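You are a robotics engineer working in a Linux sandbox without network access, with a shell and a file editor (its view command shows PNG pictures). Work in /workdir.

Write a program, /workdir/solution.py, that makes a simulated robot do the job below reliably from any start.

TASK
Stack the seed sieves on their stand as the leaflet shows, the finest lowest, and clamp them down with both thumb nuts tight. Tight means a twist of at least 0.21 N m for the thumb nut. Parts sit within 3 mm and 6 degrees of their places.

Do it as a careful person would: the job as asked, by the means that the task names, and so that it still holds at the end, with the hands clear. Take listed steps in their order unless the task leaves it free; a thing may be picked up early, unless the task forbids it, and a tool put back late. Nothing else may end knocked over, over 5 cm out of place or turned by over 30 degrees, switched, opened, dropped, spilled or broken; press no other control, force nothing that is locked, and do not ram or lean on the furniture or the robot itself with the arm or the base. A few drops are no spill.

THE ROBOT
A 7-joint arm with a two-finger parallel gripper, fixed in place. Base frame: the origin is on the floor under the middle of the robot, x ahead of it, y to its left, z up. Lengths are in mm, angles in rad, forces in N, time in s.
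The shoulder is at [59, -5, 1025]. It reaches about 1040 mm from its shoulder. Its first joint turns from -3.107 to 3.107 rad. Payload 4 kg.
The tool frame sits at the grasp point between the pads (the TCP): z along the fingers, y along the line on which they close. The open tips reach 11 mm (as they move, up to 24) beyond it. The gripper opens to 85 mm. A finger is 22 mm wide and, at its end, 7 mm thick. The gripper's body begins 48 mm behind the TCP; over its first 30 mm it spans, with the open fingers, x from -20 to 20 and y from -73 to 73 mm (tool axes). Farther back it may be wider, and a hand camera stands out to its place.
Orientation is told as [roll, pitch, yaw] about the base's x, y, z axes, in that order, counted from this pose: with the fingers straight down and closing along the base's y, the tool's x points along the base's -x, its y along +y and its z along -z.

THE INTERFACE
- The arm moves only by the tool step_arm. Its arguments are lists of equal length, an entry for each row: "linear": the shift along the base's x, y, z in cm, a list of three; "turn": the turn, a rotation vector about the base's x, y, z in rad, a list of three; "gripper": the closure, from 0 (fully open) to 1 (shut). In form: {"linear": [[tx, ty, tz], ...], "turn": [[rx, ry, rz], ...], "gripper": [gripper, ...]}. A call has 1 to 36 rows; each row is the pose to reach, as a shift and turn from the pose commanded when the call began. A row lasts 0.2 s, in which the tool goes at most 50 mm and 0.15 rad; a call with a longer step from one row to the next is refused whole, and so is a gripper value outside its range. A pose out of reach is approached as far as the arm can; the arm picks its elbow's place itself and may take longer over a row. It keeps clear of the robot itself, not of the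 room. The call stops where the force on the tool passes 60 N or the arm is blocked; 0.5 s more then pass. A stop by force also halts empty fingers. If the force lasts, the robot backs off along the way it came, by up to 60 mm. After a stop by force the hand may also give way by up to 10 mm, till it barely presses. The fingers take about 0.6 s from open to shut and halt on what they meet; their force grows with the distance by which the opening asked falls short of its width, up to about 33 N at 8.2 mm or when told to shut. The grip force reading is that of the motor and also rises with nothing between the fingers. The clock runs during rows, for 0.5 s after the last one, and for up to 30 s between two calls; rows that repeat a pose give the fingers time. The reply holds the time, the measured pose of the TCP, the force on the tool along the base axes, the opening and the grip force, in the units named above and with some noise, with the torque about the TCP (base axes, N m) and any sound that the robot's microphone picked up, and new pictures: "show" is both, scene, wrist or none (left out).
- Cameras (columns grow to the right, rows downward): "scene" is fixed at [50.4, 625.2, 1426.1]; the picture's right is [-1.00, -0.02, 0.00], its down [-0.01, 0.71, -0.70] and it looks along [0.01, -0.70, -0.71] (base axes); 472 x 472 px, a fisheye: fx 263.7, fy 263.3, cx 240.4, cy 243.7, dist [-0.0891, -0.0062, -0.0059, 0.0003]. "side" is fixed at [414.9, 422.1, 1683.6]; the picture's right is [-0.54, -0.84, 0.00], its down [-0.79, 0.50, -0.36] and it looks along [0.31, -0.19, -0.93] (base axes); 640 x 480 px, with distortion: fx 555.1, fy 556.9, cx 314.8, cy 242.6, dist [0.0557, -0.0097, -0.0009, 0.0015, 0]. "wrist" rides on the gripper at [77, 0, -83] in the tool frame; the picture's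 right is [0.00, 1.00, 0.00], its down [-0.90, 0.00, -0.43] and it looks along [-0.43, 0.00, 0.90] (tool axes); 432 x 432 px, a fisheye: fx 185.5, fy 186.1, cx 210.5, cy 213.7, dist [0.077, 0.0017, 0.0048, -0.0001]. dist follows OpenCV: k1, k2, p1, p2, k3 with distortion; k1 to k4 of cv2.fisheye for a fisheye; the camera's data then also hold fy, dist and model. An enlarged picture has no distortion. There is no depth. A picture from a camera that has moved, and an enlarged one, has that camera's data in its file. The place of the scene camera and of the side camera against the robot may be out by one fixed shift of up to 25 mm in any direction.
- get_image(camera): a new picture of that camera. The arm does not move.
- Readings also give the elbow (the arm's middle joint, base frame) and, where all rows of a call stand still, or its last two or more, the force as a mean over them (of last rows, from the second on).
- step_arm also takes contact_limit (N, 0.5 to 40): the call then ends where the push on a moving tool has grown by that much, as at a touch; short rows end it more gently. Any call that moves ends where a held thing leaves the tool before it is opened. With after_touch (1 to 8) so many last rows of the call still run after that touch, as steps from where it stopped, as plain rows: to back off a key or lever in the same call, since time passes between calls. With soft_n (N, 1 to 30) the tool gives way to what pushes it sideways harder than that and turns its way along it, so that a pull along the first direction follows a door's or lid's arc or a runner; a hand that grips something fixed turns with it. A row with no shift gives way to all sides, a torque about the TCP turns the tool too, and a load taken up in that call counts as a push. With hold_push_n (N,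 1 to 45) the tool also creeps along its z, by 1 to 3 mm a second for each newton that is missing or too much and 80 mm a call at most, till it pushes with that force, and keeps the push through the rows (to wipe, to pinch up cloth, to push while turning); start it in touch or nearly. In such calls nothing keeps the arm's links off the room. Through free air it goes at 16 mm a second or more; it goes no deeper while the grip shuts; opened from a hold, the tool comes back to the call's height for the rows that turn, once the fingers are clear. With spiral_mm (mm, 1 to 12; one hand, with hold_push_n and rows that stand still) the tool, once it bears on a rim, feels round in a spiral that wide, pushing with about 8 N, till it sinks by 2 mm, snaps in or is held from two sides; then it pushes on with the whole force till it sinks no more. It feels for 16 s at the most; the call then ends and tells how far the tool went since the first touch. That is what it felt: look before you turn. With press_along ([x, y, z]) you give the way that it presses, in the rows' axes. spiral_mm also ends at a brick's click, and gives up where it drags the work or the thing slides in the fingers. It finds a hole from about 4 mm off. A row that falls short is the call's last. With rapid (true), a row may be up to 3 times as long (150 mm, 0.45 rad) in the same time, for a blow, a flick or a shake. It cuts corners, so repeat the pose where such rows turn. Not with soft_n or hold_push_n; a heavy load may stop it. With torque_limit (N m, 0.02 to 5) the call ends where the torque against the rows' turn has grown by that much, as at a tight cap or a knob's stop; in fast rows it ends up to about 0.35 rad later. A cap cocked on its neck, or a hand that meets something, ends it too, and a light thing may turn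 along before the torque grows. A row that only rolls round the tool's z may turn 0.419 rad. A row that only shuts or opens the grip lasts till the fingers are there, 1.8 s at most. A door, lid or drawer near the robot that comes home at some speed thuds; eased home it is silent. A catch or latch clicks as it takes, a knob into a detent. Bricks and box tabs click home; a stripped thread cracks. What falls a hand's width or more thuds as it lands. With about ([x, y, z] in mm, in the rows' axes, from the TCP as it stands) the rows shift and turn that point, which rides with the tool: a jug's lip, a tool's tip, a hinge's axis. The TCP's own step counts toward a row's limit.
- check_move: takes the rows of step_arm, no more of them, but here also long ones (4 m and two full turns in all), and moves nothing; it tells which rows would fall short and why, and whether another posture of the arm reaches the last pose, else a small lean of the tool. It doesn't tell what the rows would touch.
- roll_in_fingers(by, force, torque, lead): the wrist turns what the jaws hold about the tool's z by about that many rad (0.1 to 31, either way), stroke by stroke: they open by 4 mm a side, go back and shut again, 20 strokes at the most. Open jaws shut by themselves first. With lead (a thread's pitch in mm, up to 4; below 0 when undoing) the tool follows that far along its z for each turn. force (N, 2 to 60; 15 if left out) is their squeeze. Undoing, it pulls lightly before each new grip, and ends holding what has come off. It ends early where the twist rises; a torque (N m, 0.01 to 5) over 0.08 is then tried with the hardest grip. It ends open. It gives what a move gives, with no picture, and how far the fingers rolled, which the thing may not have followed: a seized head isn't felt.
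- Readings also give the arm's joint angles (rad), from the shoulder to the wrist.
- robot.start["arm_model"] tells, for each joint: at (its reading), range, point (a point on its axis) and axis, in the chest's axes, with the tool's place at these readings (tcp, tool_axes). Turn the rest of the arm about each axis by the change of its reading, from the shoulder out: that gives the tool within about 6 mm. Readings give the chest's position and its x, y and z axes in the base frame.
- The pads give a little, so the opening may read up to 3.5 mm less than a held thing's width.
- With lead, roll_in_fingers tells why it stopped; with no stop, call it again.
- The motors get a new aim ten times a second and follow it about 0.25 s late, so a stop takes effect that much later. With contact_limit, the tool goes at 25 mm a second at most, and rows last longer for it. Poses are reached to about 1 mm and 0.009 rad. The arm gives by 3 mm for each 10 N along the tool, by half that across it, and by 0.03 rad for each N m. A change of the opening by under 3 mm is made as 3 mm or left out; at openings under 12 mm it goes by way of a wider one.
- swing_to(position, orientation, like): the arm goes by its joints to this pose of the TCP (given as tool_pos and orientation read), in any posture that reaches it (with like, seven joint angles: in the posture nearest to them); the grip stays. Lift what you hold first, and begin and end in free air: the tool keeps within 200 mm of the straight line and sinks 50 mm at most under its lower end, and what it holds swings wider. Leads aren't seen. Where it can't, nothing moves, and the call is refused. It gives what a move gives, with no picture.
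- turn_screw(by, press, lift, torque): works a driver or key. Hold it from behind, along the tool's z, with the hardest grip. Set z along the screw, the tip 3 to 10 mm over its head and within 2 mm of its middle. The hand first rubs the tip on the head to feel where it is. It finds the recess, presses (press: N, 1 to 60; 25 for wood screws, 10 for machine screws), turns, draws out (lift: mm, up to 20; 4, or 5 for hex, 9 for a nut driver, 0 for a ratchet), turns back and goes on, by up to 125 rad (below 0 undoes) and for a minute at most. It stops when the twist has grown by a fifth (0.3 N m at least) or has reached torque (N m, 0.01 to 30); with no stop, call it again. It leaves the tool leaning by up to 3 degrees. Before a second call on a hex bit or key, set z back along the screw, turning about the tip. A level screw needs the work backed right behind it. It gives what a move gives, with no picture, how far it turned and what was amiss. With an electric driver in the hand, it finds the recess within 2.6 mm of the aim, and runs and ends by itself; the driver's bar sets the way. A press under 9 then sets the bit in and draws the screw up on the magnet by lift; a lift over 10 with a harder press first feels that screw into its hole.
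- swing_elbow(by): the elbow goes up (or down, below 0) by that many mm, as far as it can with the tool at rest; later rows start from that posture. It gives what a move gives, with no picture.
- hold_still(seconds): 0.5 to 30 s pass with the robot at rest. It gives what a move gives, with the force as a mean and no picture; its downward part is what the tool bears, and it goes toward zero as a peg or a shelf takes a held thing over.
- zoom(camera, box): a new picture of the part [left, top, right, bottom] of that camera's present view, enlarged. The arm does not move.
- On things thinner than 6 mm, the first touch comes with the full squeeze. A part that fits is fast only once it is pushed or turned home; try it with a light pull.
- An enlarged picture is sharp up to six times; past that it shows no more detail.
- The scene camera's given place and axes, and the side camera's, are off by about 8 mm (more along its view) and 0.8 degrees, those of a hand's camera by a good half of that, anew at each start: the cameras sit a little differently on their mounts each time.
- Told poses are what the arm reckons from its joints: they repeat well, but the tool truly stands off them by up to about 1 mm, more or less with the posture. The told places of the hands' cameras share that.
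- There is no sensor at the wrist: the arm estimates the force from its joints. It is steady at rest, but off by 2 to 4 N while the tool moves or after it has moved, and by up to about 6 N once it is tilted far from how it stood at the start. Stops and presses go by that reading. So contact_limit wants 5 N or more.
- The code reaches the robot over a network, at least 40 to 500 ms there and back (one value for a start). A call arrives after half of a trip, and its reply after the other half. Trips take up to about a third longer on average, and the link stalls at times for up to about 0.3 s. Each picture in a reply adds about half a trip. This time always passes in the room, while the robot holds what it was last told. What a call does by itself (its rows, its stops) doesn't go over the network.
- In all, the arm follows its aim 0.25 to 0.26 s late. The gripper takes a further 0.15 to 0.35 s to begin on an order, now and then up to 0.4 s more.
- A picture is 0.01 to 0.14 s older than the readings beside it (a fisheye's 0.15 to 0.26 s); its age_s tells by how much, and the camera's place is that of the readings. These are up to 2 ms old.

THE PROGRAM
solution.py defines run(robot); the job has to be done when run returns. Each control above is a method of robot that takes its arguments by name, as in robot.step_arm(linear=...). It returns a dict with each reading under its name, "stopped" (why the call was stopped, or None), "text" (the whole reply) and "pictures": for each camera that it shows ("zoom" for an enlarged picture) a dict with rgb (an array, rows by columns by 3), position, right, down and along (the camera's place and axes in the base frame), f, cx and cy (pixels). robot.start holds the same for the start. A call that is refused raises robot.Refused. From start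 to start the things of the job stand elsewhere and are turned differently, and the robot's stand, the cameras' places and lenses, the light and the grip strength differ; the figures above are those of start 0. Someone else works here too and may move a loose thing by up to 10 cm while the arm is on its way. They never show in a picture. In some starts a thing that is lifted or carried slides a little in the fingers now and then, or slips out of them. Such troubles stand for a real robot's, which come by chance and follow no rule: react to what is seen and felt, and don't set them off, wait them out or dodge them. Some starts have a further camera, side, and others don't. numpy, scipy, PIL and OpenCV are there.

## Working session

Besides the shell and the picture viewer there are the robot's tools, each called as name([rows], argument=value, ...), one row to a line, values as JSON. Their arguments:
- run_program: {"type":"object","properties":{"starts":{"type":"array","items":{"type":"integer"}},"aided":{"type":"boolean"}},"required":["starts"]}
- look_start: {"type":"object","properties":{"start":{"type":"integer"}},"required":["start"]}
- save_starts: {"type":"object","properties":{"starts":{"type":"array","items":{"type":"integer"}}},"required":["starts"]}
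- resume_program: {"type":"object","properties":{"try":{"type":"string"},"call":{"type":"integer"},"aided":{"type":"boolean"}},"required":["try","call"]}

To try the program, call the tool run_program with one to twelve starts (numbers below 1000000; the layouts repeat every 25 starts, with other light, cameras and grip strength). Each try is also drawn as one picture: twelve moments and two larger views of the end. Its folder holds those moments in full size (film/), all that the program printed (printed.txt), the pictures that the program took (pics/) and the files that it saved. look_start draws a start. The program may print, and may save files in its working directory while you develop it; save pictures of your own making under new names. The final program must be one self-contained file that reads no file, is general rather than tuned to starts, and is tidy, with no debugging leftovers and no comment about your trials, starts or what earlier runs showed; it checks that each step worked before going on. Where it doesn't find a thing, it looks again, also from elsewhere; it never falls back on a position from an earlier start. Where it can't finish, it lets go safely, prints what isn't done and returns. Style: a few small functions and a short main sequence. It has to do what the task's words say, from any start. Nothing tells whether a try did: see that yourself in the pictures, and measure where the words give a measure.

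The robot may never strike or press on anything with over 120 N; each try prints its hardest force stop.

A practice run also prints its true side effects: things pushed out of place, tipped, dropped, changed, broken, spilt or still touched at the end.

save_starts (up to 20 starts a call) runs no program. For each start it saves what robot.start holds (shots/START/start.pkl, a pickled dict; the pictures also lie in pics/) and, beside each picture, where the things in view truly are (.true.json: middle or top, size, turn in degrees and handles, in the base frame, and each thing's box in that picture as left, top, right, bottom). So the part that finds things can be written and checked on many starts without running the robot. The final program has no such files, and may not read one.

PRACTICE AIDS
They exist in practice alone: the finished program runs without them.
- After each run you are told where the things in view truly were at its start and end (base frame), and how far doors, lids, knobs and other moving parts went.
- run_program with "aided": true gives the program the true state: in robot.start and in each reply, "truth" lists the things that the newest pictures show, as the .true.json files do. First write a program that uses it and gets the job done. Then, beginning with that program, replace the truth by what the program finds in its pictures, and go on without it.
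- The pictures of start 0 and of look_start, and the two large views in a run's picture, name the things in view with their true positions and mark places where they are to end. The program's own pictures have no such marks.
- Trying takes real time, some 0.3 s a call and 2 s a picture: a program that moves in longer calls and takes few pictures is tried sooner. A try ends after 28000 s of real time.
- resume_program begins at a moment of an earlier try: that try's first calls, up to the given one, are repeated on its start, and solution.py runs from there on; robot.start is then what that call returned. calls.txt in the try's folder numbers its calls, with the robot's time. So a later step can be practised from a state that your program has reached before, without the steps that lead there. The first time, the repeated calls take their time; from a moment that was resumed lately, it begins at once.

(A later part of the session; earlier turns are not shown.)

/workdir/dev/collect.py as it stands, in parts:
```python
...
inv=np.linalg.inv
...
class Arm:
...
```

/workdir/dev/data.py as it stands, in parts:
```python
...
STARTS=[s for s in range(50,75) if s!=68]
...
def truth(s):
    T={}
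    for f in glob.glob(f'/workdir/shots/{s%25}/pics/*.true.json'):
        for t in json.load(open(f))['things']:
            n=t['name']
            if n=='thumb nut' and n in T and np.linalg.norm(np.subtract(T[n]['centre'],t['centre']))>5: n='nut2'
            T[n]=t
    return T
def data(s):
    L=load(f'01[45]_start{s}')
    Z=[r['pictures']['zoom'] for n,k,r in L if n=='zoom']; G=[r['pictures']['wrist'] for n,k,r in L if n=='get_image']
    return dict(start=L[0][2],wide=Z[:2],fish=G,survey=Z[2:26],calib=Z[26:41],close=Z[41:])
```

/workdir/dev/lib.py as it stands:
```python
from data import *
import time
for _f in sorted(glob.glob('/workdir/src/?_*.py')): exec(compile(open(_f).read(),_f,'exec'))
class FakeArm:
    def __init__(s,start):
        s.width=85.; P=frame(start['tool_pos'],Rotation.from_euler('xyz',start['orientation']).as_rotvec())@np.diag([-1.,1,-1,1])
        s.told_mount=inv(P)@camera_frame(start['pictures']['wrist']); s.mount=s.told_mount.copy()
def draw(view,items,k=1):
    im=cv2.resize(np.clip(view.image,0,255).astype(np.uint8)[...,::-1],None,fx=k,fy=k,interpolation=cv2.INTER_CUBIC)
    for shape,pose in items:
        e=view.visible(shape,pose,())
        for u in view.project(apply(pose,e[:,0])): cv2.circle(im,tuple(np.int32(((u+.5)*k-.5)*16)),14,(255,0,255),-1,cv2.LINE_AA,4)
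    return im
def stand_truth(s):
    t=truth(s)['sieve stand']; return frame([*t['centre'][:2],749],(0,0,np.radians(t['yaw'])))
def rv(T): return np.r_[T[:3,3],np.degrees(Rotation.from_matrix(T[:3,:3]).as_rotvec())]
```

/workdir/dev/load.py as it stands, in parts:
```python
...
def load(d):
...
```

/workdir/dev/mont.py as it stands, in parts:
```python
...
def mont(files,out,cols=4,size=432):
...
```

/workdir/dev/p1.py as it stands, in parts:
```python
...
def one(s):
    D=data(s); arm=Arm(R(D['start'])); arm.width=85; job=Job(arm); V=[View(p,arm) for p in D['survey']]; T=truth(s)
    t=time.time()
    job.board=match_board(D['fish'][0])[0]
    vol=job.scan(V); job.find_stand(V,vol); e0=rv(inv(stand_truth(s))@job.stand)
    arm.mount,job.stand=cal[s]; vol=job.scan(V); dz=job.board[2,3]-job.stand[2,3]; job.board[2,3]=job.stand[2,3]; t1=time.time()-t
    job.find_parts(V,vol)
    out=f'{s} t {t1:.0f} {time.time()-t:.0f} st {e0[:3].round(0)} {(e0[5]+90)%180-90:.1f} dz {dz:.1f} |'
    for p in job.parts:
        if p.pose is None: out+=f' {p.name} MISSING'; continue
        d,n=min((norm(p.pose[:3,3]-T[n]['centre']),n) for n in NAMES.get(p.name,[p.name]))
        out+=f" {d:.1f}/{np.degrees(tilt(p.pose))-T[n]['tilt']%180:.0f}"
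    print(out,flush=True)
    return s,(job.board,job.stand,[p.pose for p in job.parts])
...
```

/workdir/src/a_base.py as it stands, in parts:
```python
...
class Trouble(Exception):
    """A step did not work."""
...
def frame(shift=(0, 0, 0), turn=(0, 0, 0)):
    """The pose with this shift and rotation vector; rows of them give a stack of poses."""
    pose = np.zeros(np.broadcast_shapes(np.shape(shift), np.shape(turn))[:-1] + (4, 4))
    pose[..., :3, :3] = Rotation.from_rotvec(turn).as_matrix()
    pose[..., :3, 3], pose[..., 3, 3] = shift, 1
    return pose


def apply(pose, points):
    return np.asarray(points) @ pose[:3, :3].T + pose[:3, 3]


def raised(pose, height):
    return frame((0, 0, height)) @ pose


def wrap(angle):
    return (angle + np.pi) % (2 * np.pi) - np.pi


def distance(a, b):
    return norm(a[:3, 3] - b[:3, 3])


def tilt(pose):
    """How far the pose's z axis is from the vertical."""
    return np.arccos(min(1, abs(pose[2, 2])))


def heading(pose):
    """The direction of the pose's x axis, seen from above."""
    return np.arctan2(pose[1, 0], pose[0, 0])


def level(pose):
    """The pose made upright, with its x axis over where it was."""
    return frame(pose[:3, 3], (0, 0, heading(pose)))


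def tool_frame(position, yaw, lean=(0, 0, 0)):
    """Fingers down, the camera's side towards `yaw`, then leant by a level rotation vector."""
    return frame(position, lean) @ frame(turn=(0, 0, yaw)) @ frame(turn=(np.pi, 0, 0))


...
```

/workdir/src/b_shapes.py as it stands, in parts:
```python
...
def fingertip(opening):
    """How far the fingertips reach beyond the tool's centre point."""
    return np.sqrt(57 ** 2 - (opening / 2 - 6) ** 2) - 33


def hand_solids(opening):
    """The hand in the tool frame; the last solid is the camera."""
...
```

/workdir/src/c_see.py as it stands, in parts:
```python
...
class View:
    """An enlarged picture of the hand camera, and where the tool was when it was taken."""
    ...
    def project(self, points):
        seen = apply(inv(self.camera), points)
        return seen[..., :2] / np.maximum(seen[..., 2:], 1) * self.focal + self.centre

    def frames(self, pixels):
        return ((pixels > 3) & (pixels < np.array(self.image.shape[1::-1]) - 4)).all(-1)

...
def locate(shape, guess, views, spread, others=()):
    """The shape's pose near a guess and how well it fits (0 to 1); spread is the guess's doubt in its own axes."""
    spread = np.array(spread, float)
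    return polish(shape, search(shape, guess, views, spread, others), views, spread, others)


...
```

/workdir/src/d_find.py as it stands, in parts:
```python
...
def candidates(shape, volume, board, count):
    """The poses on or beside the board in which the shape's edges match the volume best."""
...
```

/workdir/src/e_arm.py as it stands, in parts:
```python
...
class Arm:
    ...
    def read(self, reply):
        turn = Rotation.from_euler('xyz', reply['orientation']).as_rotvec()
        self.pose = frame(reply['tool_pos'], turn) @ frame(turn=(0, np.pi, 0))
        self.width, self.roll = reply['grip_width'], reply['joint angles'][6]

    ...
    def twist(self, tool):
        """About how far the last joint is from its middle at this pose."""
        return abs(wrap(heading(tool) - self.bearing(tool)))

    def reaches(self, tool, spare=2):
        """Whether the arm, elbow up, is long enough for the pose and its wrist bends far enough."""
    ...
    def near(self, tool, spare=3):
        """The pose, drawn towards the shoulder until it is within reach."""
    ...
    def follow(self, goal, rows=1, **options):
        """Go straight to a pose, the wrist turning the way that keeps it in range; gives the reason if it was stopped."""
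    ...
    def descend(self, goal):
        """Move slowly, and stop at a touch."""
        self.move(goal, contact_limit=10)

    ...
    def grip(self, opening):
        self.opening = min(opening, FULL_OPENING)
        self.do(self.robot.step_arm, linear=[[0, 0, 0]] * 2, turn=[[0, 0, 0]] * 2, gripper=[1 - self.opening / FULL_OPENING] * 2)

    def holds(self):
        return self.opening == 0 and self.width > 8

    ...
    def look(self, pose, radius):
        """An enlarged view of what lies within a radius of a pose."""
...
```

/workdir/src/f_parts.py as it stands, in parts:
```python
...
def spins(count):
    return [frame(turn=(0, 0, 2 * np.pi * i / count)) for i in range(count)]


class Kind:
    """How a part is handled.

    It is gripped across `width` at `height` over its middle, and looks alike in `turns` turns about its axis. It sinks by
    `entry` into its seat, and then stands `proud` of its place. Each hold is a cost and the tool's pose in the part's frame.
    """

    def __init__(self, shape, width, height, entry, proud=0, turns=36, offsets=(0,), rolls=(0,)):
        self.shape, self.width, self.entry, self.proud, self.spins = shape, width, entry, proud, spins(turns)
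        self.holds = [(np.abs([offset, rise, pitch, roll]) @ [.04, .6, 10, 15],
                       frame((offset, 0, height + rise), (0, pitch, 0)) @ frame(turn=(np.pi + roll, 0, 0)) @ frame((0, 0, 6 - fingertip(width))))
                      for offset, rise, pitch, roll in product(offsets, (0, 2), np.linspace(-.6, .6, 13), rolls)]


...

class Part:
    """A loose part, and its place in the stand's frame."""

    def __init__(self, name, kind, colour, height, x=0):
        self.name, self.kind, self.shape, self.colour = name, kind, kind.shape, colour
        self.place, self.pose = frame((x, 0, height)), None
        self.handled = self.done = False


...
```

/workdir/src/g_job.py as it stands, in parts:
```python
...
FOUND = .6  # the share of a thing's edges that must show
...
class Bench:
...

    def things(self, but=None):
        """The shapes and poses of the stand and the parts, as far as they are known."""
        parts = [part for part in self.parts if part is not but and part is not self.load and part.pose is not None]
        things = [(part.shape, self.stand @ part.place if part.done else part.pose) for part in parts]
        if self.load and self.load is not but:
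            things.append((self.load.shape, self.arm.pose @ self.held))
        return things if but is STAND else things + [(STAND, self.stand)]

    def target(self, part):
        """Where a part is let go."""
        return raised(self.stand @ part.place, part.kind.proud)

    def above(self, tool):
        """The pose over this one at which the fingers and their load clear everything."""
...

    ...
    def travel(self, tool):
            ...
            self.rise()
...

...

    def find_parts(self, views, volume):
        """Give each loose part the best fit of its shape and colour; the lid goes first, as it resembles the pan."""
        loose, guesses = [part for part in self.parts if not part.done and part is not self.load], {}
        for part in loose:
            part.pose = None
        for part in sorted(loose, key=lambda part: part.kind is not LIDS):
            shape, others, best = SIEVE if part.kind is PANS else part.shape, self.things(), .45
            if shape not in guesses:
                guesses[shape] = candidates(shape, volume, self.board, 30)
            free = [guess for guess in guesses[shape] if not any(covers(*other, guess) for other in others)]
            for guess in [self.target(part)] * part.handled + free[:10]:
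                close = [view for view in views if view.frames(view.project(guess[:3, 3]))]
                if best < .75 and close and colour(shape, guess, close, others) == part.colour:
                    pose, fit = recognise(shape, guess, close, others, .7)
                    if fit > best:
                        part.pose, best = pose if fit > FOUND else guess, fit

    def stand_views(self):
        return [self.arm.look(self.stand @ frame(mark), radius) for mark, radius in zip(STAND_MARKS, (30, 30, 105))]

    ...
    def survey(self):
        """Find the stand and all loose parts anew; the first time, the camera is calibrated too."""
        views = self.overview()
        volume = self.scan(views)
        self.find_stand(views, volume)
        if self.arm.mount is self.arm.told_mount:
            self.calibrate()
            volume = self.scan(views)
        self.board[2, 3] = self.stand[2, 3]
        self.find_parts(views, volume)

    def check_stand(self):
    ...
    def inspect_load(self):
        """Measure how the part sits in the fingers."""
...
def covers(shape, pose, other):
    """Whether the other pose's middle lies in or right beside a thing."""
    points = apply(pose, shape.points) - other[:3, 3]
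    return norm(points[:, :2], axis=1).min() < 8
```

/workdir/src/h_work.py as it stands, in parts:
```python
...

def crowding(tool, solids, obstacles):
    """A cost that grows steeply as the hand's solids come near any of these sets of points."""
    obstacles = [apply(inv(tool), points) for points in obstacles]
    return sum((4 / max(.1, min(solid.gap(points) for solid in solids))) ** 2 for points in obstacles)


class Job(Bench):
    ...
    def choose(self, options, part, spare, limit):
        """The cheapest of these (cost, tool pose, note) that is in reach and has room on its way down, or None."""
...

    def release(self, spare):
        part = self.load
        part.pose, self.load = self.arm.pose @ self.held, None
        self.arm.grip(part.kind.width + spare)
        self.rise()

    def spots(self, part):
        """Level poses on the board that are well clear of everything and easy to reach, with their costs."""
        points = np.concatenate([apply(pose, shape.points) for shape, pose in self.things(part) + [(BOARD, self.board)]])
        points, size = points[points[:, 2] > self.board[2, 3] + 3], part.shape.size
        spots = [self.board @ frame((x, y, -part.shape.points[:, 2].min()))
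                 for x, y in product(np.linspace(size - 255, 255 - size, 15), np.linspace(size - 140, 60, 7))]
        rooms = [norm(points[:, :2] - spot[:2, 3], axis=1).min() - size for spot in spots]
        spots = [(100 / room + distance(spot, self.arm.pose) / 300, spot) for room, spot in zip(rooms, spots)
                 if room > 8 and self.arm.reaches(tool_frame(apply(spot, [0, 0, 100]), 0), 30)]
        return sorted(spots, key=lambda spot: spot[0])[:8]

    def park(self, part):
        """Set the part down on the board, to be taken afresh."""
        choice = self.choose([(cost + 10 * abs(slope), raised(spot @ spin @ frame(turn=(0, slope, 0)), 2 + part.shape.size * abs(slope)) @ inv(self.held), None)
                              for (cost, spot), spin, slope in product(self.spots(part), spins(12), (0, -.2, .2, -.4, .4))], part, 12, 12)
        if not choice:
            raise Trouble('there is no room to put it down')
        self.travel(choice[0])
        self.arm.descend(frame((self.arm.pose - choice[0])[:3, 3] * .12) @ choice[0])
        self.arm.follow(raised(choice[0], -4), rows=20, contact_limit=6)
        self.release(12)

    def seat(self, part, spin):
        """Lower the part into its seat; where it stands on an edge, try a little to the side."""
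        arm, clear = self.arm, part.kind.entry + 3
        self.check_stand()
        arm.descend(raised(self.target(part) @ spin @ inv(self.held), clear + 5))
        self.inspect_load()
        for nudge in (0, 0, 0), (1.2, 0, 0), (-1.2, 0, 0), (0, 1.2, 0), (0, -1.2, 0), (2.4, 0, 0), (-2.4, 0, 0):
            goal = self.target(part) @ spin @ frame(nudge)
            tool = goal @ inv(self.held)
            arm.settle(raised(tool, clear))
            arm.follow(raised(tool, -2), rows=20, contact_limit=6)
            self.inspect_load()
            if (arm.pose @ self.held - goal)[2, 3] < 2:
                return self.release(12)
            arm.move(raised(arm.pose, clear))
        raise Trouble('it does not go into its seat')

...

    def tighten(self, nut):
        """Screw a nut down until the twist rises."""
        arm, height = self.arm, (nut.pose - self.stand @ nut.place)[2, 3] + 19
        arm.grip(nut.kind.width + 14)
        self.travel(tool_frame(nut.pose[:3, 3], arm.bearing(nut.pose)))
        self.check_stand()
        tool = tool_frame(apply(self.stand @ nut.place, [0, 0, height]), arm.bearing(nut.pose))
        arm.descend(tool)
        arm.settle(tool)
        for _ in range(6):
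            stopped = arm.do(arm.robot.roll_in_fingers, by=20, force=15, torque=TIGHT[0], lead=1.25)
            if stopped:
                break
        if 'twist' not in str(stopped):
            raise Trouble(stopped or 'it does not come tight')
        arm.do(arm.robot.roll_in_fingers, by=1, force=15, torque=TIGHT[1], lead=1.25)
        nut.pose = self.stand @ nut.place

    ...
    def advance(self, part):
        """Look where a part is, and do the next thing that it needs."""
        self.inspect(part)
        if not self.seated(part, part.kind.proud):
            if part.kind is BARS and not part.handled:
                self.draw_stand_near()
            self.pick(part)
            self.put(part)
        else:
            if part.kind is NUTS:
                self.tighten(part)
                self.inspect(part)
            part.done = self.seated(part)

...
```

```bash
cd /workdir/dev; cat > p3.py <<'E'
from lib import *
import lib,p1
_c=lib.colour; _r=lib.recognise
def colour(sh,g,c,o):
    r=_c(sh,g,c,o)
    if sh is NUT: print('col',g[:3,3],r,len(c))
    return r
def recognise(sh,g,c,o,good):
    r=_r(sh,g,c,o,good)
    if sh is NUT: print('   rec',r[0][:3,3],r[1])
    return r
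lib.colour=colour; lib.recognise=recognise
p1.one(60)
print(truth(60)['sieve stand'])
E
export OMP_NUM_THREADS=1 OPENBLAS_NUM_THREADS=1; timeout 570 python p3.py
```

```text
col [578.21 419.45 752.72] yellow 4
   rec [578.16 419.04 753.31] 0.8443271767810027
col [761.43 142.1  760.72] grey 5
col [794.45 124.13 752.68] grey 5
col [795.98  85.13 762.82] grey 7
col [920.21 410.73 762.84] yellow 4
   rec [930.44 415.56 754.13] 0.6183574879227053
col [898.06 -15.29 754.82] grey 6
60 t 11 24 st [-5. -3. -4.] -1.1 dz -1.2 | 0.8/1 1.5/0 1.7/3 1.3/3 1.5/3 1.3/0 0.8/1 1.5/0 323.7/41
{'name': 'sieve stand', 'centre': [679.0, 140.0, 842.0], 'size': [150.0, 100.0, 185.0], 'yaw': -90.0, 'tilt': 0, 'foot_top_z': [749.0, 934.0], 'box': [107, 186, 152, 241]}
```

```bash
cd /workdir/src; python - <<'E'
s=open('g_job.py').read()
s=s.replace('''                if best < .75 and close and colour(shape, guess, close, others) == part.colour:
                    pose, fit''','''                if best > .75 or not close:
                    continue
                if colour(shape, locate(shape, guess, close, shape.doubt, others)[0], close, others) == part.colour:
                    pose, fit''')
open('g_job.py','w').write(s)
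E
cd ../dev; cat > p6.py <<'E'
from lib import *
cal=pickle.load(open('cal.pkl','rb')); P=pickle.load(open('p1.pkl','rb'))
class R:
    def __init__(s,start): s.start=start
def desc(hold):
    e=Rotation.from_matrix((hold@frame(turn=(np.pi,0,0)))[:3,:3]).as_euler('YXZ')
    g=apply(hold,[0,0,15])
    return ''.join(f'{n}{v:.1f}' for n,v in zip('pr',e) if abs(v)>.01)
def one(s):
    D=data(s); arm=Arm(R(D['start'])); job=Job(arm); job.board,job.stand,poses=P[s]; out=f'{s}:'; t=time.time()
    for p,q in zip(job.parts,poses): p.pose=q
    for p in job.parts:
        k=p.kind; out+=' '+p.name[:3]
        if p.kind is BARS:
            for x in STUDS:
                top=tool_frame(apply(job.stand,[x,0,215]),0)
                if not arm.reaches(top):
                    pull=arm.near(top,15)[:3,3]-top[:3,3]; pull*=min(1,45/norm(pull)); job.stand=frame(pull)@job.stand; out+=f'[pull {norm(pull):.0f} gap {min(min(so.gap(apply(inv(job.stand)@o.pose,o.shape.points)) for so in STAND.solids) for o in job.parts[6:]):.0f}]'
        for n in range(3):
            c=job.choose([(cost,p.pose@spin@hold,hold) for spin,(cost,hold) in product(k.spins,k.holds)],p,18,12)
            if not c: out+=' NOGRASP'; break
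            tool,hold=c; out+=f'({desc(hold)})' if desc(hold) else ''
            job.load,job.held=p,inv(hold); arm.pose=job.above(tool)
            c=job.choose([(0,job.target(p)@spin@inv(job.held),spin) for spin in k.spins],p,12,2.5)
            if c: job.load=None; break
            c=job.choose([(cost + 10 * abs(slope), raised(spot @ spin @ frame(turn=(0, slope, 0)), 2 + p.shape.size * abs(slope)) @ inv(job.held), slope)
                              for (cost, spot), spin, slope in product(job.spots(p), spins(12), (0, -.2, .2, -.4, .4))], p, 12, 12)
            job.load=None
            if not c: out+=' NOPARK'; break
            out+=f'>park{c[1] or ""}'; p.pose=level(c[0]@job.held); p.pose[2,3]=job.board[2,3]-p.shape.points[:,2].min()
        p.done=True
    print(out,f'{time.time()-t:.0f}s',flush=True)
from multiprocessing import Pool
Pool(2).map(one,[int(a) for a in sys.argv[1:]] or STARTS,1)
E
export OMP_NUM_THREADS=1 OPENBLAS_NUM_THREADS=1; timeout 570 python p1.py | cut -c1-12,40-
```

```text
51 t 11 27 s9 | 1.4/0 0.6/0 1.5/0 0.4/0 1.9/1 1.0/1 1.2/4 0.7/2 1.1/2
50 t 12 29 s | 1.2/0 0.9/0 1.1/4 1.2/0 1.2/0 1.0/1 1.1/2 1.5/1 1.0/0
52 t 11 25 s | 1.4/1 1.0/0 0.4/3 1.1/3 0.9/1 0.9/0 1.0/2 0.9/1 1.5/2
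53 t 11 29 s1 | 0.8/1 0.4/0 2.7/3 1.5/4 0.7/2 0.5/0 0.8/2 0.4/0 2.8/2
54 t 11 29 s1.9/1 1.5/1 1.6/2 2.1/3 2.0/1 1.9/1 1.3/-0 2.1/1 1.1/1
55 t 11 27 s5 | 1.2/0 1.1/0 1.1/1 2.2/3 0.9/1 0.8/0 1.3/3 1.3/1 1.1/1
56 t 11 30 s1.2 | 0.4/1 0.6/0 0.1/0 1.3/3 0.2/0 0.6/1 0.8/-3 0.3/0 0.4/2
57 t 11 28 s | 0.9/2 1.4/3 1.0/4 1.5/0 0.5/2 0.9/0 1.0/3 1.4/1 0.8/1
58 t 13 35 s0.4/0 0.9/0 0.5/0 0.5/1 0.6/1 0.9/0 1.2/1 0.6/1 1.4/2
59 t 12 33 s8 | 0.9/1 0.9/0 0.8/2 1.6/3 0.7/1 1.2/1 0.8/1 1.1/1 0.8/2
60 t 13 29 s2 | 0.8/1 1.5/0 1.7/3 1.3/3 1.5/3 1.3/0 0.8/1 1.5/0 0.9/4
61 t 13 31 s1 | 1.8/0 0.9/0 0.9/2 1.6/0 1.8/0 1.4/0 1.1/2 0.8/1 1.8/-0
63 t 12 33 s | 1.4/0 1.6/0 2.0/0 1.6/0 1.8/0 1.1/1 1.2/-1 0.7/1 1.5/1
62 t 11 35 s0 | 1.2/1 1.4/0 0.8/-0 0.3/3 0.3/0 0.7/1 0.5/1 1.4/1 1.2/1
64 t 12 29 s1 | 1.6/0 2.1/1 0.7/-0 1.8/4 1.4/0 1.9/0 1.4/-0 2.6/10 1.9/1
65 t 13 46 s | 1.0/1 1.4/1 0.9/0 2.3/2 1.2/1 2.1/1 1.7/1 1.7/1 2.4/-19
66 t 13 32 s0 | 1.3/1 1.3/1 1.0/-0 2.0/0 0.8/1 1.8/1 0.5/-2 1.1/1 2.1/0
67 t 13 31 s | 0.9/1 1.5/0 1.0/3 0.7/3 0.6/0 1.1/1 0.6/1 0.5/1 1.8/1
69 t 13 32 s | 0.9/1 0.9/0 1.3/0 1.0/0 1.0/0 0.7/1 0.5/1 1.3/1 0.7/0
70 t 13 33 s3 | 1.0/1 1.5/0 1.2/0 1.2/0 1.3/3 1.1/1 0.7/2 1.3/0 0.7/1
71 t 13 33 s | 1.3/1 1.1/0 1.6/-0 1.6/3 2.1/3 1.1/1 1.7/-2 1.2/2 0.9/1
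73 t 13 30 s6 | 1.9/1 2.6/0 1.4/0 2.1/3 1.5/1 2.2/1 2.1/-0 1.6/0 2.6/1
74 t 12 42 s | 1.2/1 1.7/0 1.5/3 1.6/0 0.9/1 1.4/0 1.0/3 1.7/1 368.9/-2
72 t 14 104 .5 | 2.9/1 2.1/2 3.0/-1 4.5/5 3.9/3 2.2/1 2.5/1 3.2/3 2.2/3
```

```bash
cd /workdir/dev; export OMP_NUM_THREADS=1 OPENBLAS_NUM_THREADS=1; timeout 570 python p6.py
```

```text
50: cat blu gre(p-0.5)>park yel red(p-0.3) lid cla fir sec 9s
51: cat blu gre yel red(p-0.2) lid cla(p-0.3) fir sec 25s
53: cat blu gre(p-0.1) yel red(p-0.1) lid cla(r-0.5)>park0.2 fir sec 5s
54: cat blu gre yel red(p-0.1) lid cla fir sec 4s
55: cat blu gre yel red lid cla fir sec 6s
52: cat blu gre yel red lid cla NOGRASP fir sec 42s
56: cat blu gre yel red lid cla(r-0.6) fir(p-0.3) sec 15s
57: cat blu gre yel red lid cla fir sec(p-0.5) 8s
58: cat blu gre yel red lid cla(p-0.3r-0.1) fir sec(p-0.3) 10s
59: cat blu gre yel red lid cla fir sec 7s
60: cat blu gre yel red(p-0.1) lid cla(p-0.5r-0.6)>park0.2 fir(p-0.2) sec NOGRASP 41s
62: cat blu gre yel red(p-0.2) lid cla NOGRASP fir sec(p-0.2) 2s
63: cat blu gre yel red lid cla(r0.1) fir sec 5s
64: cat blu gre yel red(p-0.2) lid cla(r0.1) fir(p-0.2) sec 6s
61: cat blu gre(p-0.2) yel red(p-0.1) lid cla NOGRASP fir sec 62s
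66: cat blu gre yel red lid cla(p-0.1r0.1) fir sec 12s
65: cat blu gre yel red lid cla(r0.4)>park-0.2 fir sec(p-0.4) 20s
69: cat blu gre yel red(p-0.1) lid cla fir sec 7s
70: cat blu gre yel red lid cla fir sec 7s
71: cat blu gre yel red(p-0.1) lid cla(p-0.2) fir sec 6s
67: cat blu gre yel red lid cla NOGRASP fir(p-0.1) sec 65s
73: cat blu gre yel red lid cla(p-0.1) fir sec 4s
72: cat blu gre yel red lid cla[pull 45 gap 73] NOGRASP fir sec 53s
74: cat blu gre(p-0.2) yel red(p-0.1) lid cla(p-0.2) fir sec NOGRASP 24s
```

```bash
cd /workdir/dev; cat > p7.py <<'E'
from lib import *
P=pickle.load(open('p1.pkl','rb'))
class R:
    def __init__(s,start): s.start=start
for s in STARTS:
    B,S,poses=P[s]; L=inv(B)@poses[6]; st=pickle.load(open(f'/workdir/shots/{s%25}/start.pkl','rb')); arm=Arm(R(st))
    e=apply(L,[[-72,0,0],[72,0,0]]); r=[norm((apply(poses[6],[x,0,0])-arm.shoulder)[:2]) for x in (-60,0,60)]
    rad=poses[6][:3,3]-arm.shoulder; rad[2]=0; rad/=norm(rad)
    print(s,'ends',e.round(0).tolist(),'r',np.round(r),'top faces outward',np.degrees(poses[6][:3,2]@rad).round(0),'roll',np.degrees(np.arcsin(L[2,1])).round(0))
ims=[]
for s in (52,61,62,67,72,60):
    D=data(s); arm=Arm(R(D['start'])); c=P[s][2][6][:3,3]
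    CL=[View(p,arm) for p in D['close']]; v=min(CL,key=lambda v:norm(v.project(c)-216)); ims.append(draw(v,[]))
mont(ims,'/workdir/pics/a.png',3,400)
E
export OMP_NUM_THREADS=1 OPENBLAS_NUM_THREADS=1; timeout 570 python p7.py
```

```text
50 ends [[154.0, 83.0, 5.0], [296.0, 102.0, 5.0]] r [718. 722. 731.] top faces outward -2.0 roll 2.0
51 ends [[-72.0, 100.0, 16.0], [72.0, 101.0, 15.0]] r [757. 744. 735.] top faces outward -4.0 roll 4.0
52 ends [[-246.0, 111.0, 6.0], [-112.0, 165.0, 5.0]] r [790. 785. 785.] top faces outward -2.0 roll 2.0
53 ends [[166.0, 107.0, 10.0], [26.0, 141.0, 10.0]] r [689. 704. 725.] top faces outward 25.0 roll 28.0
54 ends [[-74.0, 88.0, 21.0], [53.0, 156.0, 6.0]] r [702. 716. 735.] top faces outward -1.0 roll 3.0
55 ends [[154.0, -148.0, 5.0], [10.0, -139.0, 5.0]] r [375. 384. 401.] top faces outward 3.0 roll 3.0
56 ends [[-106.0, 139.0, 10.0], [38.0, 133.0, 13.0]] r [779. 769. 763.] top faces outward 21.0 roll -21.0
57 ends [[-72.0, 100.0, 15.0], [72.0, 100.0, 15.0]] r [638. 631. 630.] top faces outward -3.0 roll 3.0
58 ends [[-18.0, 108.0, 18.0], [-152.0, 158.0, 5.0]] r [794. 822. 853.] top faces outward -0.0 roll -3.0
59 ends [[-72.0, 100.0, 16.0], [72.0, 100.0, 16.0]] r [642. 630. 624.] top faces outward -1.0 roll 1.0
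60 ends [[-16.0, 135.0, 11.0], [128.0, 136.0, 11.0]] r [777. 769. 765.] top faces outward 29.0 roll -31.0
61 ends [[-67.0, 142.0, 5.0], [77.0, 137.0, 5.0]] r [791. 768. 750.] top faces outward -2.0 roll 2.0
62 ends [[110.0, 118.0, 12.0], [-32.0, 146.0, 12.0]] r [750. 763. 780.] top faces outward 36.0 roll 40.0
63 ends [[-52.0, 118.0, 18.0], [88.0, 153.0, 6.0]] r [654. 682. 713.] top faces outward 16.0 roll -16.0
64 ends [[1.0, 119.0, 20.0], [142.0, 142.0, 5.0]] r [760. 762. 769.] top faces outward -0.0 roll 0.0
65 ends [[128.0, 120.0, 11.0], [-13.0, 149.0, 10.0]] r [722. 704. 691.] top faces outward 24.0 roll 26.0
66 ends [[-65.0, 136.0, 10.0], [73.0, 177.0, -0.0]] r [705. 729. 757.] top faces outward 12.0 roll -11.0
67 ends [[-23.0, 189.0, -3.0], [121.0, 188.0, -3.0]] r [787. 778. 774.] top faces outward -1.0 roll 1.0
69 ends [[58.0, 116.0, 5.0], [186.0, 181.0, 5.0]] r [710. 730. 754.] top faces outward -1.0 roll 1.0
70 ends [[-17.0, 134.0, 5.0], [123.0, 169.0, 5.0]] r [681. 694. 712.] top faces outward -2.0 roll 2.0
71 ends [[-26.0, 60.0, 21.0], [-68.0, 197.0, 4.0]] r [720. 780. 839.] top faces outward 6.0 roll -18.0
72 ends [[-166.0, 168.0, -5.0], [-23.0, 184.0, -4.0]] r [816. 811. 810.] top faces outward -1.0 roll 1.0
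73 ends [[58.0, 60.0, 24.0], [-10.0, 185.0, 4.0]] r [662. 720. 777.] top faces outward 4.0 roll -13.0
74 ends [[63.0, 140.0, 6.0], [-79.0, 160.0, 6.0]] r [745. 770. 799.] top faces outward -3.0 roll -3.0
```

View /workdir/pics/a.png

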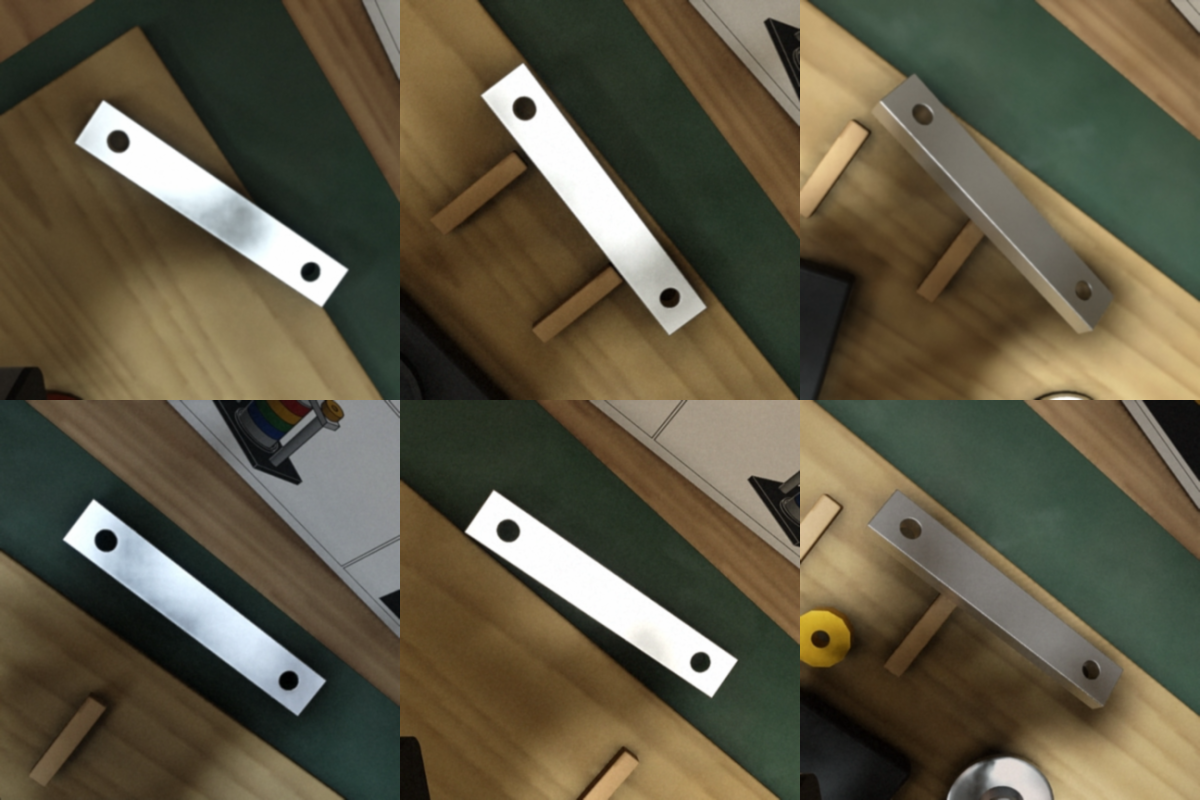

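```bash
cd /workdir/src; python - <<'E'
s=open('f_parts.py').read()
i=s.index("class Kind:"); j=s.index("class Part:")
s=s[:i]+'''def holds(width, height, offsets=(0,), sides=(0,), rises=(0, 2), pitches=np.linspace(-.6, .6, 13), rolls=(0,)):
    """Ways to grip a part across its y at this height over its middle: a cost, the tool's pose, and whether the pads lie flat."""
    return [(np.abs([offset, side, rise, pitch, roll]) @ [.04, .5, .6, 10, 15] + 6 * (roll != 0),
             frame((offset, side, height), (0, pitch, 0)) @ frame(turn=(np.pi + roll, 0, 0))
             @ frame((0, 0, 6 + width / 2 * np.sin(abs(roll)) - rise - fingertip(width))), roll == 0)
            for offset, side, rise, pitch, roll in product(offsets, sides, rises, pitches, rolls)]


class Kind:
    """How a part is handled: the fingers open by `spare` over its width, it sinks by `entry` and then stands `proud` of its place."""

    def __init__(self, shape, width, spare, holds, entry, proud=0, turns=36):
        self.shape, self.width, self.spare, self.holds = shape, width, spare, holds
        self.entry, self.proud, self.spins = entry, proud, spins(turns)


PANS = Kind(PAN, 58, 18, holds(58, 8), 7)
SIEVES = Kind(SIEVE, 58, 18, holds(58, 8), 6)
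LIDS = Kind(LID, 26, 18, holds(26, 6.5), 6)
BARS = Kind(BAR, 24, 11, holds(24, 3, range(-45, 46, 15))
            + holds(24, 3, range(-60, 61, 15), (-3, 0, 3), (0, 2, 4, 5.5), (-.2, 0, .2), np.arange(-21, 22, 2) * .04), 24, turns=2)
NUTS = Kind(NUT, 27.5, 16, holds(27.5, 1.6), 4.5, proud=7.5)


'''+s[j:]
open('f_parts.py','w').write(s)

s=open('h_work.py').read()
i=s.index("def crowding"); j=s.index("    def release")
s=s[:i]+'''def crowding(tool, solids, clouds):
    """A cost that grows steeply as the hand's solids come near any of these clouds of points."""
    clouds = [apply(inv(tool), cloud) for cloud in clouds if len(cloud)]
    return sum((4 / (.5 + min(solid.gap(cloud) for solid in solids))) ** 2 for cloud in clouds)


def around(clouds, pose, radius, flare=0):
    """The clouds' points inside an upright cone over a pose."""
    return [cloud[norm(cloud[:, :2] - pose[:2, 3], axis=1) < radius + flare * (cloud[:, 2] - pose[2, 3])] for cloud in clouds]


class Job(Bench):
    """The handling of the parts."""

    def choose(self, options, part, limit):
        """The cheapest of these (cost, tool pose, ...) that is in reach and has room on its way down, or None."""
        arm, width = self.arm, part.kind.width
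        solids = hand_solids(width + part.kind.spare)
        tips = solids[:4] + hand_solids(width)[:4]
        options = [(cost + 2 * tilt(tool) + 6 * abs(tool[2, 1]) + .3 * arm.twist(tool), tool, *rest) for cost, tool, *rest in options
                   if tool[2, 2] < -np.cos(.7) and arm.twist(tool) < 2.3 and arm.reaches(tool)]
        clouds = [apply(pose, shape.points) for shape, pose in self.things(part) + [(BOARD, self.board), (AROUND_BOARD, self.board)]]
        best, choice, nearby = np.inf, None, {}
        for cost, tool, *rest in sorted(options, key=lambda option: option[0]):
            cell = tuple(np.round(tool[:3, 3], -1))
            if cost < best and cell not in nearby:
                nearby[cell] = around(clouds, frame(cell), width / 2 + 40)
            if cost < best and crowding(tool, tips, nearby[cell]) < min(limit, best - cost):
                close, way = around(clouds, tool, 100, 1.5), (self.above(tool) - tool)[:3, 3]
                shares = (0, .15, .3, .5, .75) if norm(way[:2]) > 3 else (0,)
                squeeze = max(crowding(frame(share * way) @ tool, solids + tips, close) for share in shares)
                if squeeze < min(limit, best - cost):
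                    best, choice = cost + squeeze, (tool, *rest)
        return choice

    def approach(self, tool, short):
        """Go over a pose and come down towards it, to so many mm short of it."""
        self.travel(tool)
        way = (self.arm.pose - tool)[:3, 3]
        self.arm.descend(frame(way * short / norm(way)) @ tool)

    def plan_pick(self, part):
        return self.choose([(cost, part.pose @ spin @ hold, hold, flat)
                            for spin, (cost, hold, flat) in product(part.kind.spins, part.kind.holds)], part, 40)

    def pick(self, part):
        """Lift a part; tells whether the pads lie flat on it."""
        arm, kind, choice = self.arm, part.kind, self.plan_pick(part)
        if not choice:
            raise Trouble('the hand cannot get at it')
        tool, hold, flat = choice
        arm.grip(kind.width + kind.spare)
        self.approach(tool, 40)
        pose, fit = locate(part.shape, part.pose, [arm.look(part.pose, part.shape.size + 15)], (1, 1, 1, .03, .03, .01), self.things(part))
        if fit < .5 or distance(pose, part.pose) > 5:
            raise Trouble('it is not where it was')
        arm.follow(tool, rows=20, contact_limit=6)
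        if distance(arm.pose, tool) > 4:
            raise Trouble('something is in the way')
        arm.grip(0)
        if abs(arm.width - kind.width) > 5:
            arm.grip(kind.width + kind.spare)
            raise Trouble('the fingers did not take it')
        self.load, self.held, part.handled = part, inv(hold), True
        self.rise()
        return flat

'''+s[j:]
s=s.replace('''    def release(self, spare):''','''    def release(self):''').replace("self.arm.grip(part.kind.width + spare)","self.arm.grip(part.kind.width + part.kind.spare)").replace("self.release(12)","self.release()")
i=s.index("    def spots"); j=s.index("    def seat")
s=s[:i]+'''    def spots(self, part):
        """The points of the board that are clearest of everything and easy to reach, with their costs."""
        points = np.concatenate([apply(pose, shape.points) for shape, pose in self.things(part) + [(BOARD, self.board)]])
        points, size = points[points[:, 2] > self.board[2, 3] + 3], part.shape.size
        spots = apply(self.board, list(product(np.linspace(size - 255, 255 - size, 15), np.linspace(size - 140, 60, 7), [0])))
        rooms = [norm(points[:, :2] - spot[:2], axis=1).min() - size for spot in spots]
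        spots = [(100 / room + norm(spot - self.arm.pose[:3, 3]) / 300, spot) for room, spot in zip(rooms, spots)
                 if room > 8 and self.arm.reaches(tool_frame(spot + [0, 0, 100], 0), 30)]
        return sorted(spots, key=lambda spot: spot[0])[:8]

    def plan_park(self, part):
        options, spots = [], self.spots(part)
        for spin, pitch in product(spins(12), np.linspace(-.6, .6, 13)):
            tool = spin @ frame(turn=(0, np.pi + pitch, 0))
            pose = tool @ self.held
            foot = [*pose[:2, 3], apply(pose, part.shape.points)[:, 2].min() - 2]
            options += [(cost + 10 * tilt(pose), frame(spot - foot) @ tool) for cost, spot in spots]
        return self.choose(options, part, 10)

    def park(self, part):
        """Set the part down on the board, to be taken afresh."""
        choice = self.plan_park(part)
        if not choice:
            raise Trouble('there is no room to put it down')
        self.approach(choice[0], 12)
        self.arm.follow(raised(choice[0], -10), rows=20, contact_limit=6)
        self.release()
        part.pose = level(part.pose)
        part.pose[2, 3] = self.board[2, 3] - part.shape.points[:, 2].min()

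'''+s[j:]
i=s.index("    def put"); j=s.index("    def tighten")
s=s[:i]+'''    def plan_seat(self, part):
        return self.choose([(0, self.target(part) @ spin @ inv(self.held), spin) for spin in part.kind.spins], part, 2.5)

    def put(self, part):
        """Put the part in its place if the hold allows it, else down on the board."""
        self.inspect_load()
        choice = self.plan_seat(part)
        if not choice:
            return self.park(part)
        self.travel(choice[0])
        self.seat(part, choice[1])

'''+s[j:]
s=s.replace('''            self.pick(part)
            self.put(part)
''','''            if self.pick(part):
                self.put(part)
            else:
                self.park(part)
''')
open('h_work.py','w').write(s)
E
cd ../dev; cat > p6.py <<'E'
from lib import *
cal=pickle.load(open('cal.pkl','rb')); P=pickle.load(open('p1.pkl','rb'))
class R:
    def __init__(s,start): s.start=start
def desc(hold,k):
    e=Rotation.from_matrix((hold@frame(turn=(np.pi,0,0)))[:3,:3]).as_euler('YXZ')
    g=apply(hold,[0,0,fingertip(k.width)-6-k.width/2*np.sin(abs(e[1]))])
    return ''.join(f'{n}{v:.2f}' for n,v in zip('pr',e) if abs(v)>.01)+(str(g.round().tolist()) if k is BARS else '')
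def one(s):
    D=data(s); arm=Arm(R(D['start'])); job=Job(arm); job.board,job.stand,poses=P[s]; out=f'{s}:'; t=time.time(); T=truth(s)
    for p,q in zip(job.parts,poses): p.pose=q
    job.board[2,3]=job.stand[2,3]=749.3
    job.parts[6].pose[2,3]=T['clamp bar']['centre'][2]+.3
    for p in job.parts:
        k=p.kind; out+=' '+p.name[:3]
        if p.kind is BARS:
            for x in STUDS:
                top=tool_frame(apply(job.stand,[x,0,215]),0)
                if not arm.reaches(top):
                    pull=arm.near(top,15)[:3,3]-top[:3,3]; pull*=min(1,45/norm(pull)); job.stand=frame(pull)@job.stand; out+=f'[pull {norm(pull):.0f} gap {min(min(so.gap(apply(inv(job.stand)@o.pose,o.shape.points)) for so in STAND.solids) for o in job.parts[6:]):.0f}]'
        for n in range(3):
            c=job.plan_pick(p)
            if not c: out+=' NOGRASP'; break
            tool,hold,flat=c; out+=f'({desc(hold,k)})' if desc(hold,k) else ''
            job.load,job.held=p,inv(hold); arm.pose=job.above(tool)
            if flat and job.plan_seat(p): job.load=None; break
            c=job.plan_park(p)
            job.load=None
            if not c: out+=' NOPARK'; break
            out+=f'>park{np.degrees(tilt(c[0]@job.held)):.0f}'; p.pose=level(c[0]@job.held); p.pose[2,3]=job.board[2,3]-p.shape.points[:,2].min()
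        p.done=True
    print(out,f'{time.time()-t:.0f}s',flush=True)
from multiprocessing import Pool
Pool(2).map(one,[int(a) for a in sys.argv[1:]] or STARTS,1)
E
export OMP_NUM_THREADS=1 OPENBLAS_NUM_THREADS=1; timeout 570 python p6.py; sed -i 's/p1.one(60)/p1.one(74)/' p3.py; python p3.py
```

```text
50: cat blu gre(p-0.50)>park0 yel red(p-0.30) lid cla([0.0, 0.0, 5.0]) fir sec 3s
52: cat blu gre yel red lid cla(r-0.12[0.0, 4.0, 8.0])>park7([0.0, 0.0, 3.0]) fir sec 3s
53: cat blu gre(p-0.10) yel red(p-0.10) lid cla(r-0.44[0.0, 1.0, 5.0])>park26([0.0, 0.0, 3.0]) fir sec 3s
51: cat blu gre yel red(p-0.20) lid cla([-45.0, 0.0, 5.0]) fir sec 10s
54: cat blu gre yel red(p-0.10) lid cla([0.0, 0.0, 3.0]) fir sec 2s
55: cat blu gre yel red lid cla([0.0, 0.0, 5.0]) fir sec 2s
56: cat blu gre yel red lid cla(r-0.52[-30.0, 1.0, 5.0])>park30([0.0, 0.0, 3.0]) fir(p-0.30) sec 5s
57: cat blu gre yel red lid cla([0.0, 0.0, 3.0]) fir sec(p-0.40) 4s
59: cat blu gre yel red lid cla([30.0, 0.0, 3.0]) fir sec 2s
58: cat blu gre yel red lid cla(p-0.20r-0.20[-30.0, 0.0, 3.0])>park13([0.0, 0.0, 3.0]) fir sec(p-0.30) 4s
61: cat blu gre(p-0.20) yel red(p-0.10) lid cla(p-0.30[-1.0, 0.0, 5.0]) fir sec 2s
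62: cat blu gre yel red(p-0.20) lid cla(r-0.76[-60.0, 4.0, 4.0])>park44([0.0, 0.0, 3.0]) fir sec(p-0.20) 2s
63: cat blu gre yel red lid cla(p-0.20[-45.0, 0.0, 3.0]) fir sec 2s
64: cat blu gre yel red(p-0.20) lid cla(r0.12[0.0, 0.0, 3.0])>park7([0.0, 0.0, 3.0]) fir(p-0.20) sec 3s
65: cat blu gre yel red lid cla(r0.44[0.0, 0.0, 3.0])>park26([0.0, 0.0, 3.0]) fir sec(p-0.40) 3s
60: cat blu gre yel red(p-0.10) lid cla(r-0.68[0.0, 3.0, 7.0])>park39([0.0, 0.0, 3.0]) fir(p-0.20) sec NOGRASP 15s
66: cat blu gre yel red lid cla(p-0.50[-16.0, 0.0, 5.0]) fir sec 2s
69: cat blu gre yel red(p-0.10) lid cla([0.0, 0.0, 3.0]) fir sec 2s
70: cat blu gre yel red lid cla([0.0, 0.0, 5.0]) fir sec 2s
71: cat blu gre yel red(p-0.10) lid cla(p-0.20[-30.0, 0.0, 3.0]) fir sec 3s
72: cat blu gre yel red lid cla[pull 45 gap 73] NOGRASP fir sec 5s
73: cat blu gre yel red lid cla(p-0.10[-0.0, 0.0, 3.0]) fir sec 2s
74: cat blu gre(p-0.20) yel red(p-0.10) lid cla(p-0.20[-0.0, 0.0, 5.0]) fir sec NOGRASP 2s
67: cat blu gre yel red lid cla(r-0.20[-15.0, 4.0, 8.0])>park11([0.0, 0.0, 3.0]) fir(p-0.10) sec 24s
col [606.86  27.33 758.64] yellow 8
   rec [606.86  27.33 758.64] 0.9431216931216931
col [473.02 501.23 756.54] grey 5
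col [876.52 497.18 765.27] grey 1
col [818.25 567.67 758.96] grey 4
col [876.71 509.41 760.16] grey 1
col [877.17 136.01 747.46] grey 1
col [859.14 -53.78 757.48] yellow 3
   rec [859.11 -53.45 757.5 ] 0.5098039215686274
col [833.72 493.86 782.68] yellow 3
   rec [848.29 496.98 779.  ] 0.5793650793650794
col [777.53 -13.97 754.58] yellow 4
   rec [787.39 -17.4  742.93] 0.506578947368421
74 t 11 40 st [-2. -4.  7.] 0.6 dz -1.0 | 1.2/1 1.7/0 1.5/3 1.6/0 0.9/1 1.4/0 1.0/3 1.7/1 368.9/-2
{'name': 'sieve stand', 'centre': [679.0, 140.0, 842.0], 'size': [150.0, 100.0, 185.0], 'yaw': -90.0, 'tilt': 0, 'foot_top_z': [749.0, 934.0], 'box': [107, 186, 152, 241]}
```

```bash
cd /workdir/src; python - <<'E'
s=open('g_job.py').read()
i=s.index("    def find_parts"); j=s.index("    def stand_views")
s=s[:i]+'''    def find_parts(self, shapes, views, volume):
        """Give each loose part of these shapes the best fit of its colour."""
        fits = {part: .45 for part in self.loose() if part.shape in shapes}
        guesses = [self.target(part) for part in fits if part.handled] + candidates(shapes[0], volume, self.board, 16)
        for guess in guesses:
            close, others = [view for view in views if view.frames(view.project(guess[:3, 3]))], self.things()
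            if min(fits.values(), default=1) > .72 or not close or any(covers(*other, guess) for other in others):
                continue
            pose, fit = recognise(shapes[0], guess, close, others, .65)
            name = colour(shapes[0], pose, close, others)
            part = min((part for part in fits if part.colour == name), key=fits.get, default=None)
            if part and fit > fits[part]:
                part.pose, fits[part] = pose if fit > FOUND else guess, fit

'''+s[j:]
s=s.replace('''        self.find_parts(views, volume)
''','''        for part in self.loose():
            part.pose = None
        for shapes in [LID], [SIEVE, PAN], [BAR], [NUT]:
            self.find_parts(shapes, views, volume)
''')
s=s.replace('''    def things(self, but=None):''','''    def loose(self):
        return [part for part in self.parts if not part.done and part is not self.load]

    def things(self, but=None):''')
s=s.replace('''    """Whether the other pose's middle lies in or right beside a thing."""
    points = apply(pose, shape.points) - other[:3, 3]
    return norm(points[:, :2], axis=1).min() < 8
''','''    """Whether the other pose's middle lies in or right over a thing."""
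    x, y, z = (apply(pose, shape.points) - other[:3, 3]).T
    return ((np.hypot(x, y) < 8) & (np.abs(z) < 40)).any()
''')
s=s.replace('''        guesses = [self.target(part) for part in fits if part.handled] + candidates(shapes[0], volume, self.board, 16)
        for guess in guesses:
''','''        places = [self.target(part) for part in fits if part.handled]
        for rank, guess in enumerate(places + candidates(shapes[0], volume, self.board, 16), -len(places)):
''').replace("or any(covers(*other, guess) for other in others):","or rank >= 0 and any(covers(*other, guess) for other in others):")
open('g_job.py','w').write(s)
E
cd ../dev; sed -i 's/    job.find_parts(V,vol)/    for sh in [LID],[SIEVE,PAN],[BAR],[NUT]: job.find_parts(sh,V,vol)/' p1.py
cat > p8.py <<'E'
from lib import *
cal=pickle.load(open('cal.pkl','rb')); P=pickle.load(open('p1.pkl','rb'))
class R:
    def __init__(s,start): s.start=start
for s,i in ((60,8),(72,6)):
    D=data(s); arm=Arm(R(D['start'])); job=Job(arm); job.board,job.stand,poses=P[s]; T=truth(s)
    for p,q in zip(job.parts,poses): p.pose=q
    job.board[2,3]=job.stand[2,3]=749.3
    job.parts[6].pose[2,3]=T['clamp bar']['centre'][2]+.3
    for p in job.parts[:i]: p.done=True
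    p=job.parts[i]; k=p.kind; print(s,rv(inv(job.board)@p.pose),rv(inv(job.board)@job.stand))
    things=job.things(p)+[(BOARD,job.board),(AROUND_BOARD,job.board)]; clouds=around([apply(q,sh.points) for sh,q in things],p.pose,170,1.5)
    solids=hand_solids(k.width+k.spare); res=[]
    O=[(c,p.pose@spin@h,h) for spin,(c,h,f) in product(k.spins,k.holds)]; O=[o for o in O if arm.reaches(o[1]) and arm.twist(o[1])<2.3 and o[1][2,2]<-np.cos(.7)]
    O=sorted(O,key=lambda o:o[0])[:300]
    for c,t,h in O:
        g=[min((so.gap(apply(inv(t),cl)),n) for n,so in enumerate(solids)) for cl in clouds if len(cl)]
        res.append((min(g)[0],c,g,rv(inv(job.board)@t)[:3],np.degrees(wrap(heading(t)-heading(job.board))),np.degrees(tilt(t))))
    for r in sorted(res,key=lambda r:-r[0])[:4]: print(round(r[1],1),[(round(float(a),1),b) for a,b in r[2]][-4:],r[3],round(r[4]),round(r[5]))
E
export OMP_NUM_THREADS=1 OPENBLAS_NUM_THREADS=1; timeout 570 python p8.py
```

```text
60 [-1.19 70.49  8.16  3.92  0.75  0.67] [ 0.12 -9.77  0.    0.    0.   -0.01]
2.2 [(33.7, 8), (1.6, 1), (3.1, 3), (14.1, 0)] [-2.17 70.52 29.21] 131 3
1.0 [(33.2, 8), (1.5, 1), (3.0, 3), (12.1, 0)] [-2.07 70.51 27.21] 131 3
2.2 [(45.2, 9), (1.5, 4), (1.0, 0), (13.3, 3)] [ 0.33 70.55 29.17] 51 4
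1.0 [(46.3, 9), (1.5, 4), (0.8, 0), (11.3, 3)] [ 0.17 70.54 27.18] 51 4
72 [-94.81 175.63  -2.     1.06  -0.1    6.32] [  89.9    43.7     0.     -0.     -0.   -101.94]
10.2 [(80.3, 10), (88.6, 11), (0.0, 3), (0.0, 3)] [-94.39 171.38  14.73] 6 17
10.2 [(121.9, 9), (116.0, 9), (0.0, 0), (0.0, 0)] [-94.39 171.38  14.73] -174 17
10.8 [(93.2, 10), (97.5, 11), (0.0, 3), (0.0, 3)] [-109.3   169.73   14.69] 6 17
10.8 [(67.9, 10), (78.9, 11), (0.0, 3), (0.0, 3)] [-79.48 173.03  14.77] 6 17
```

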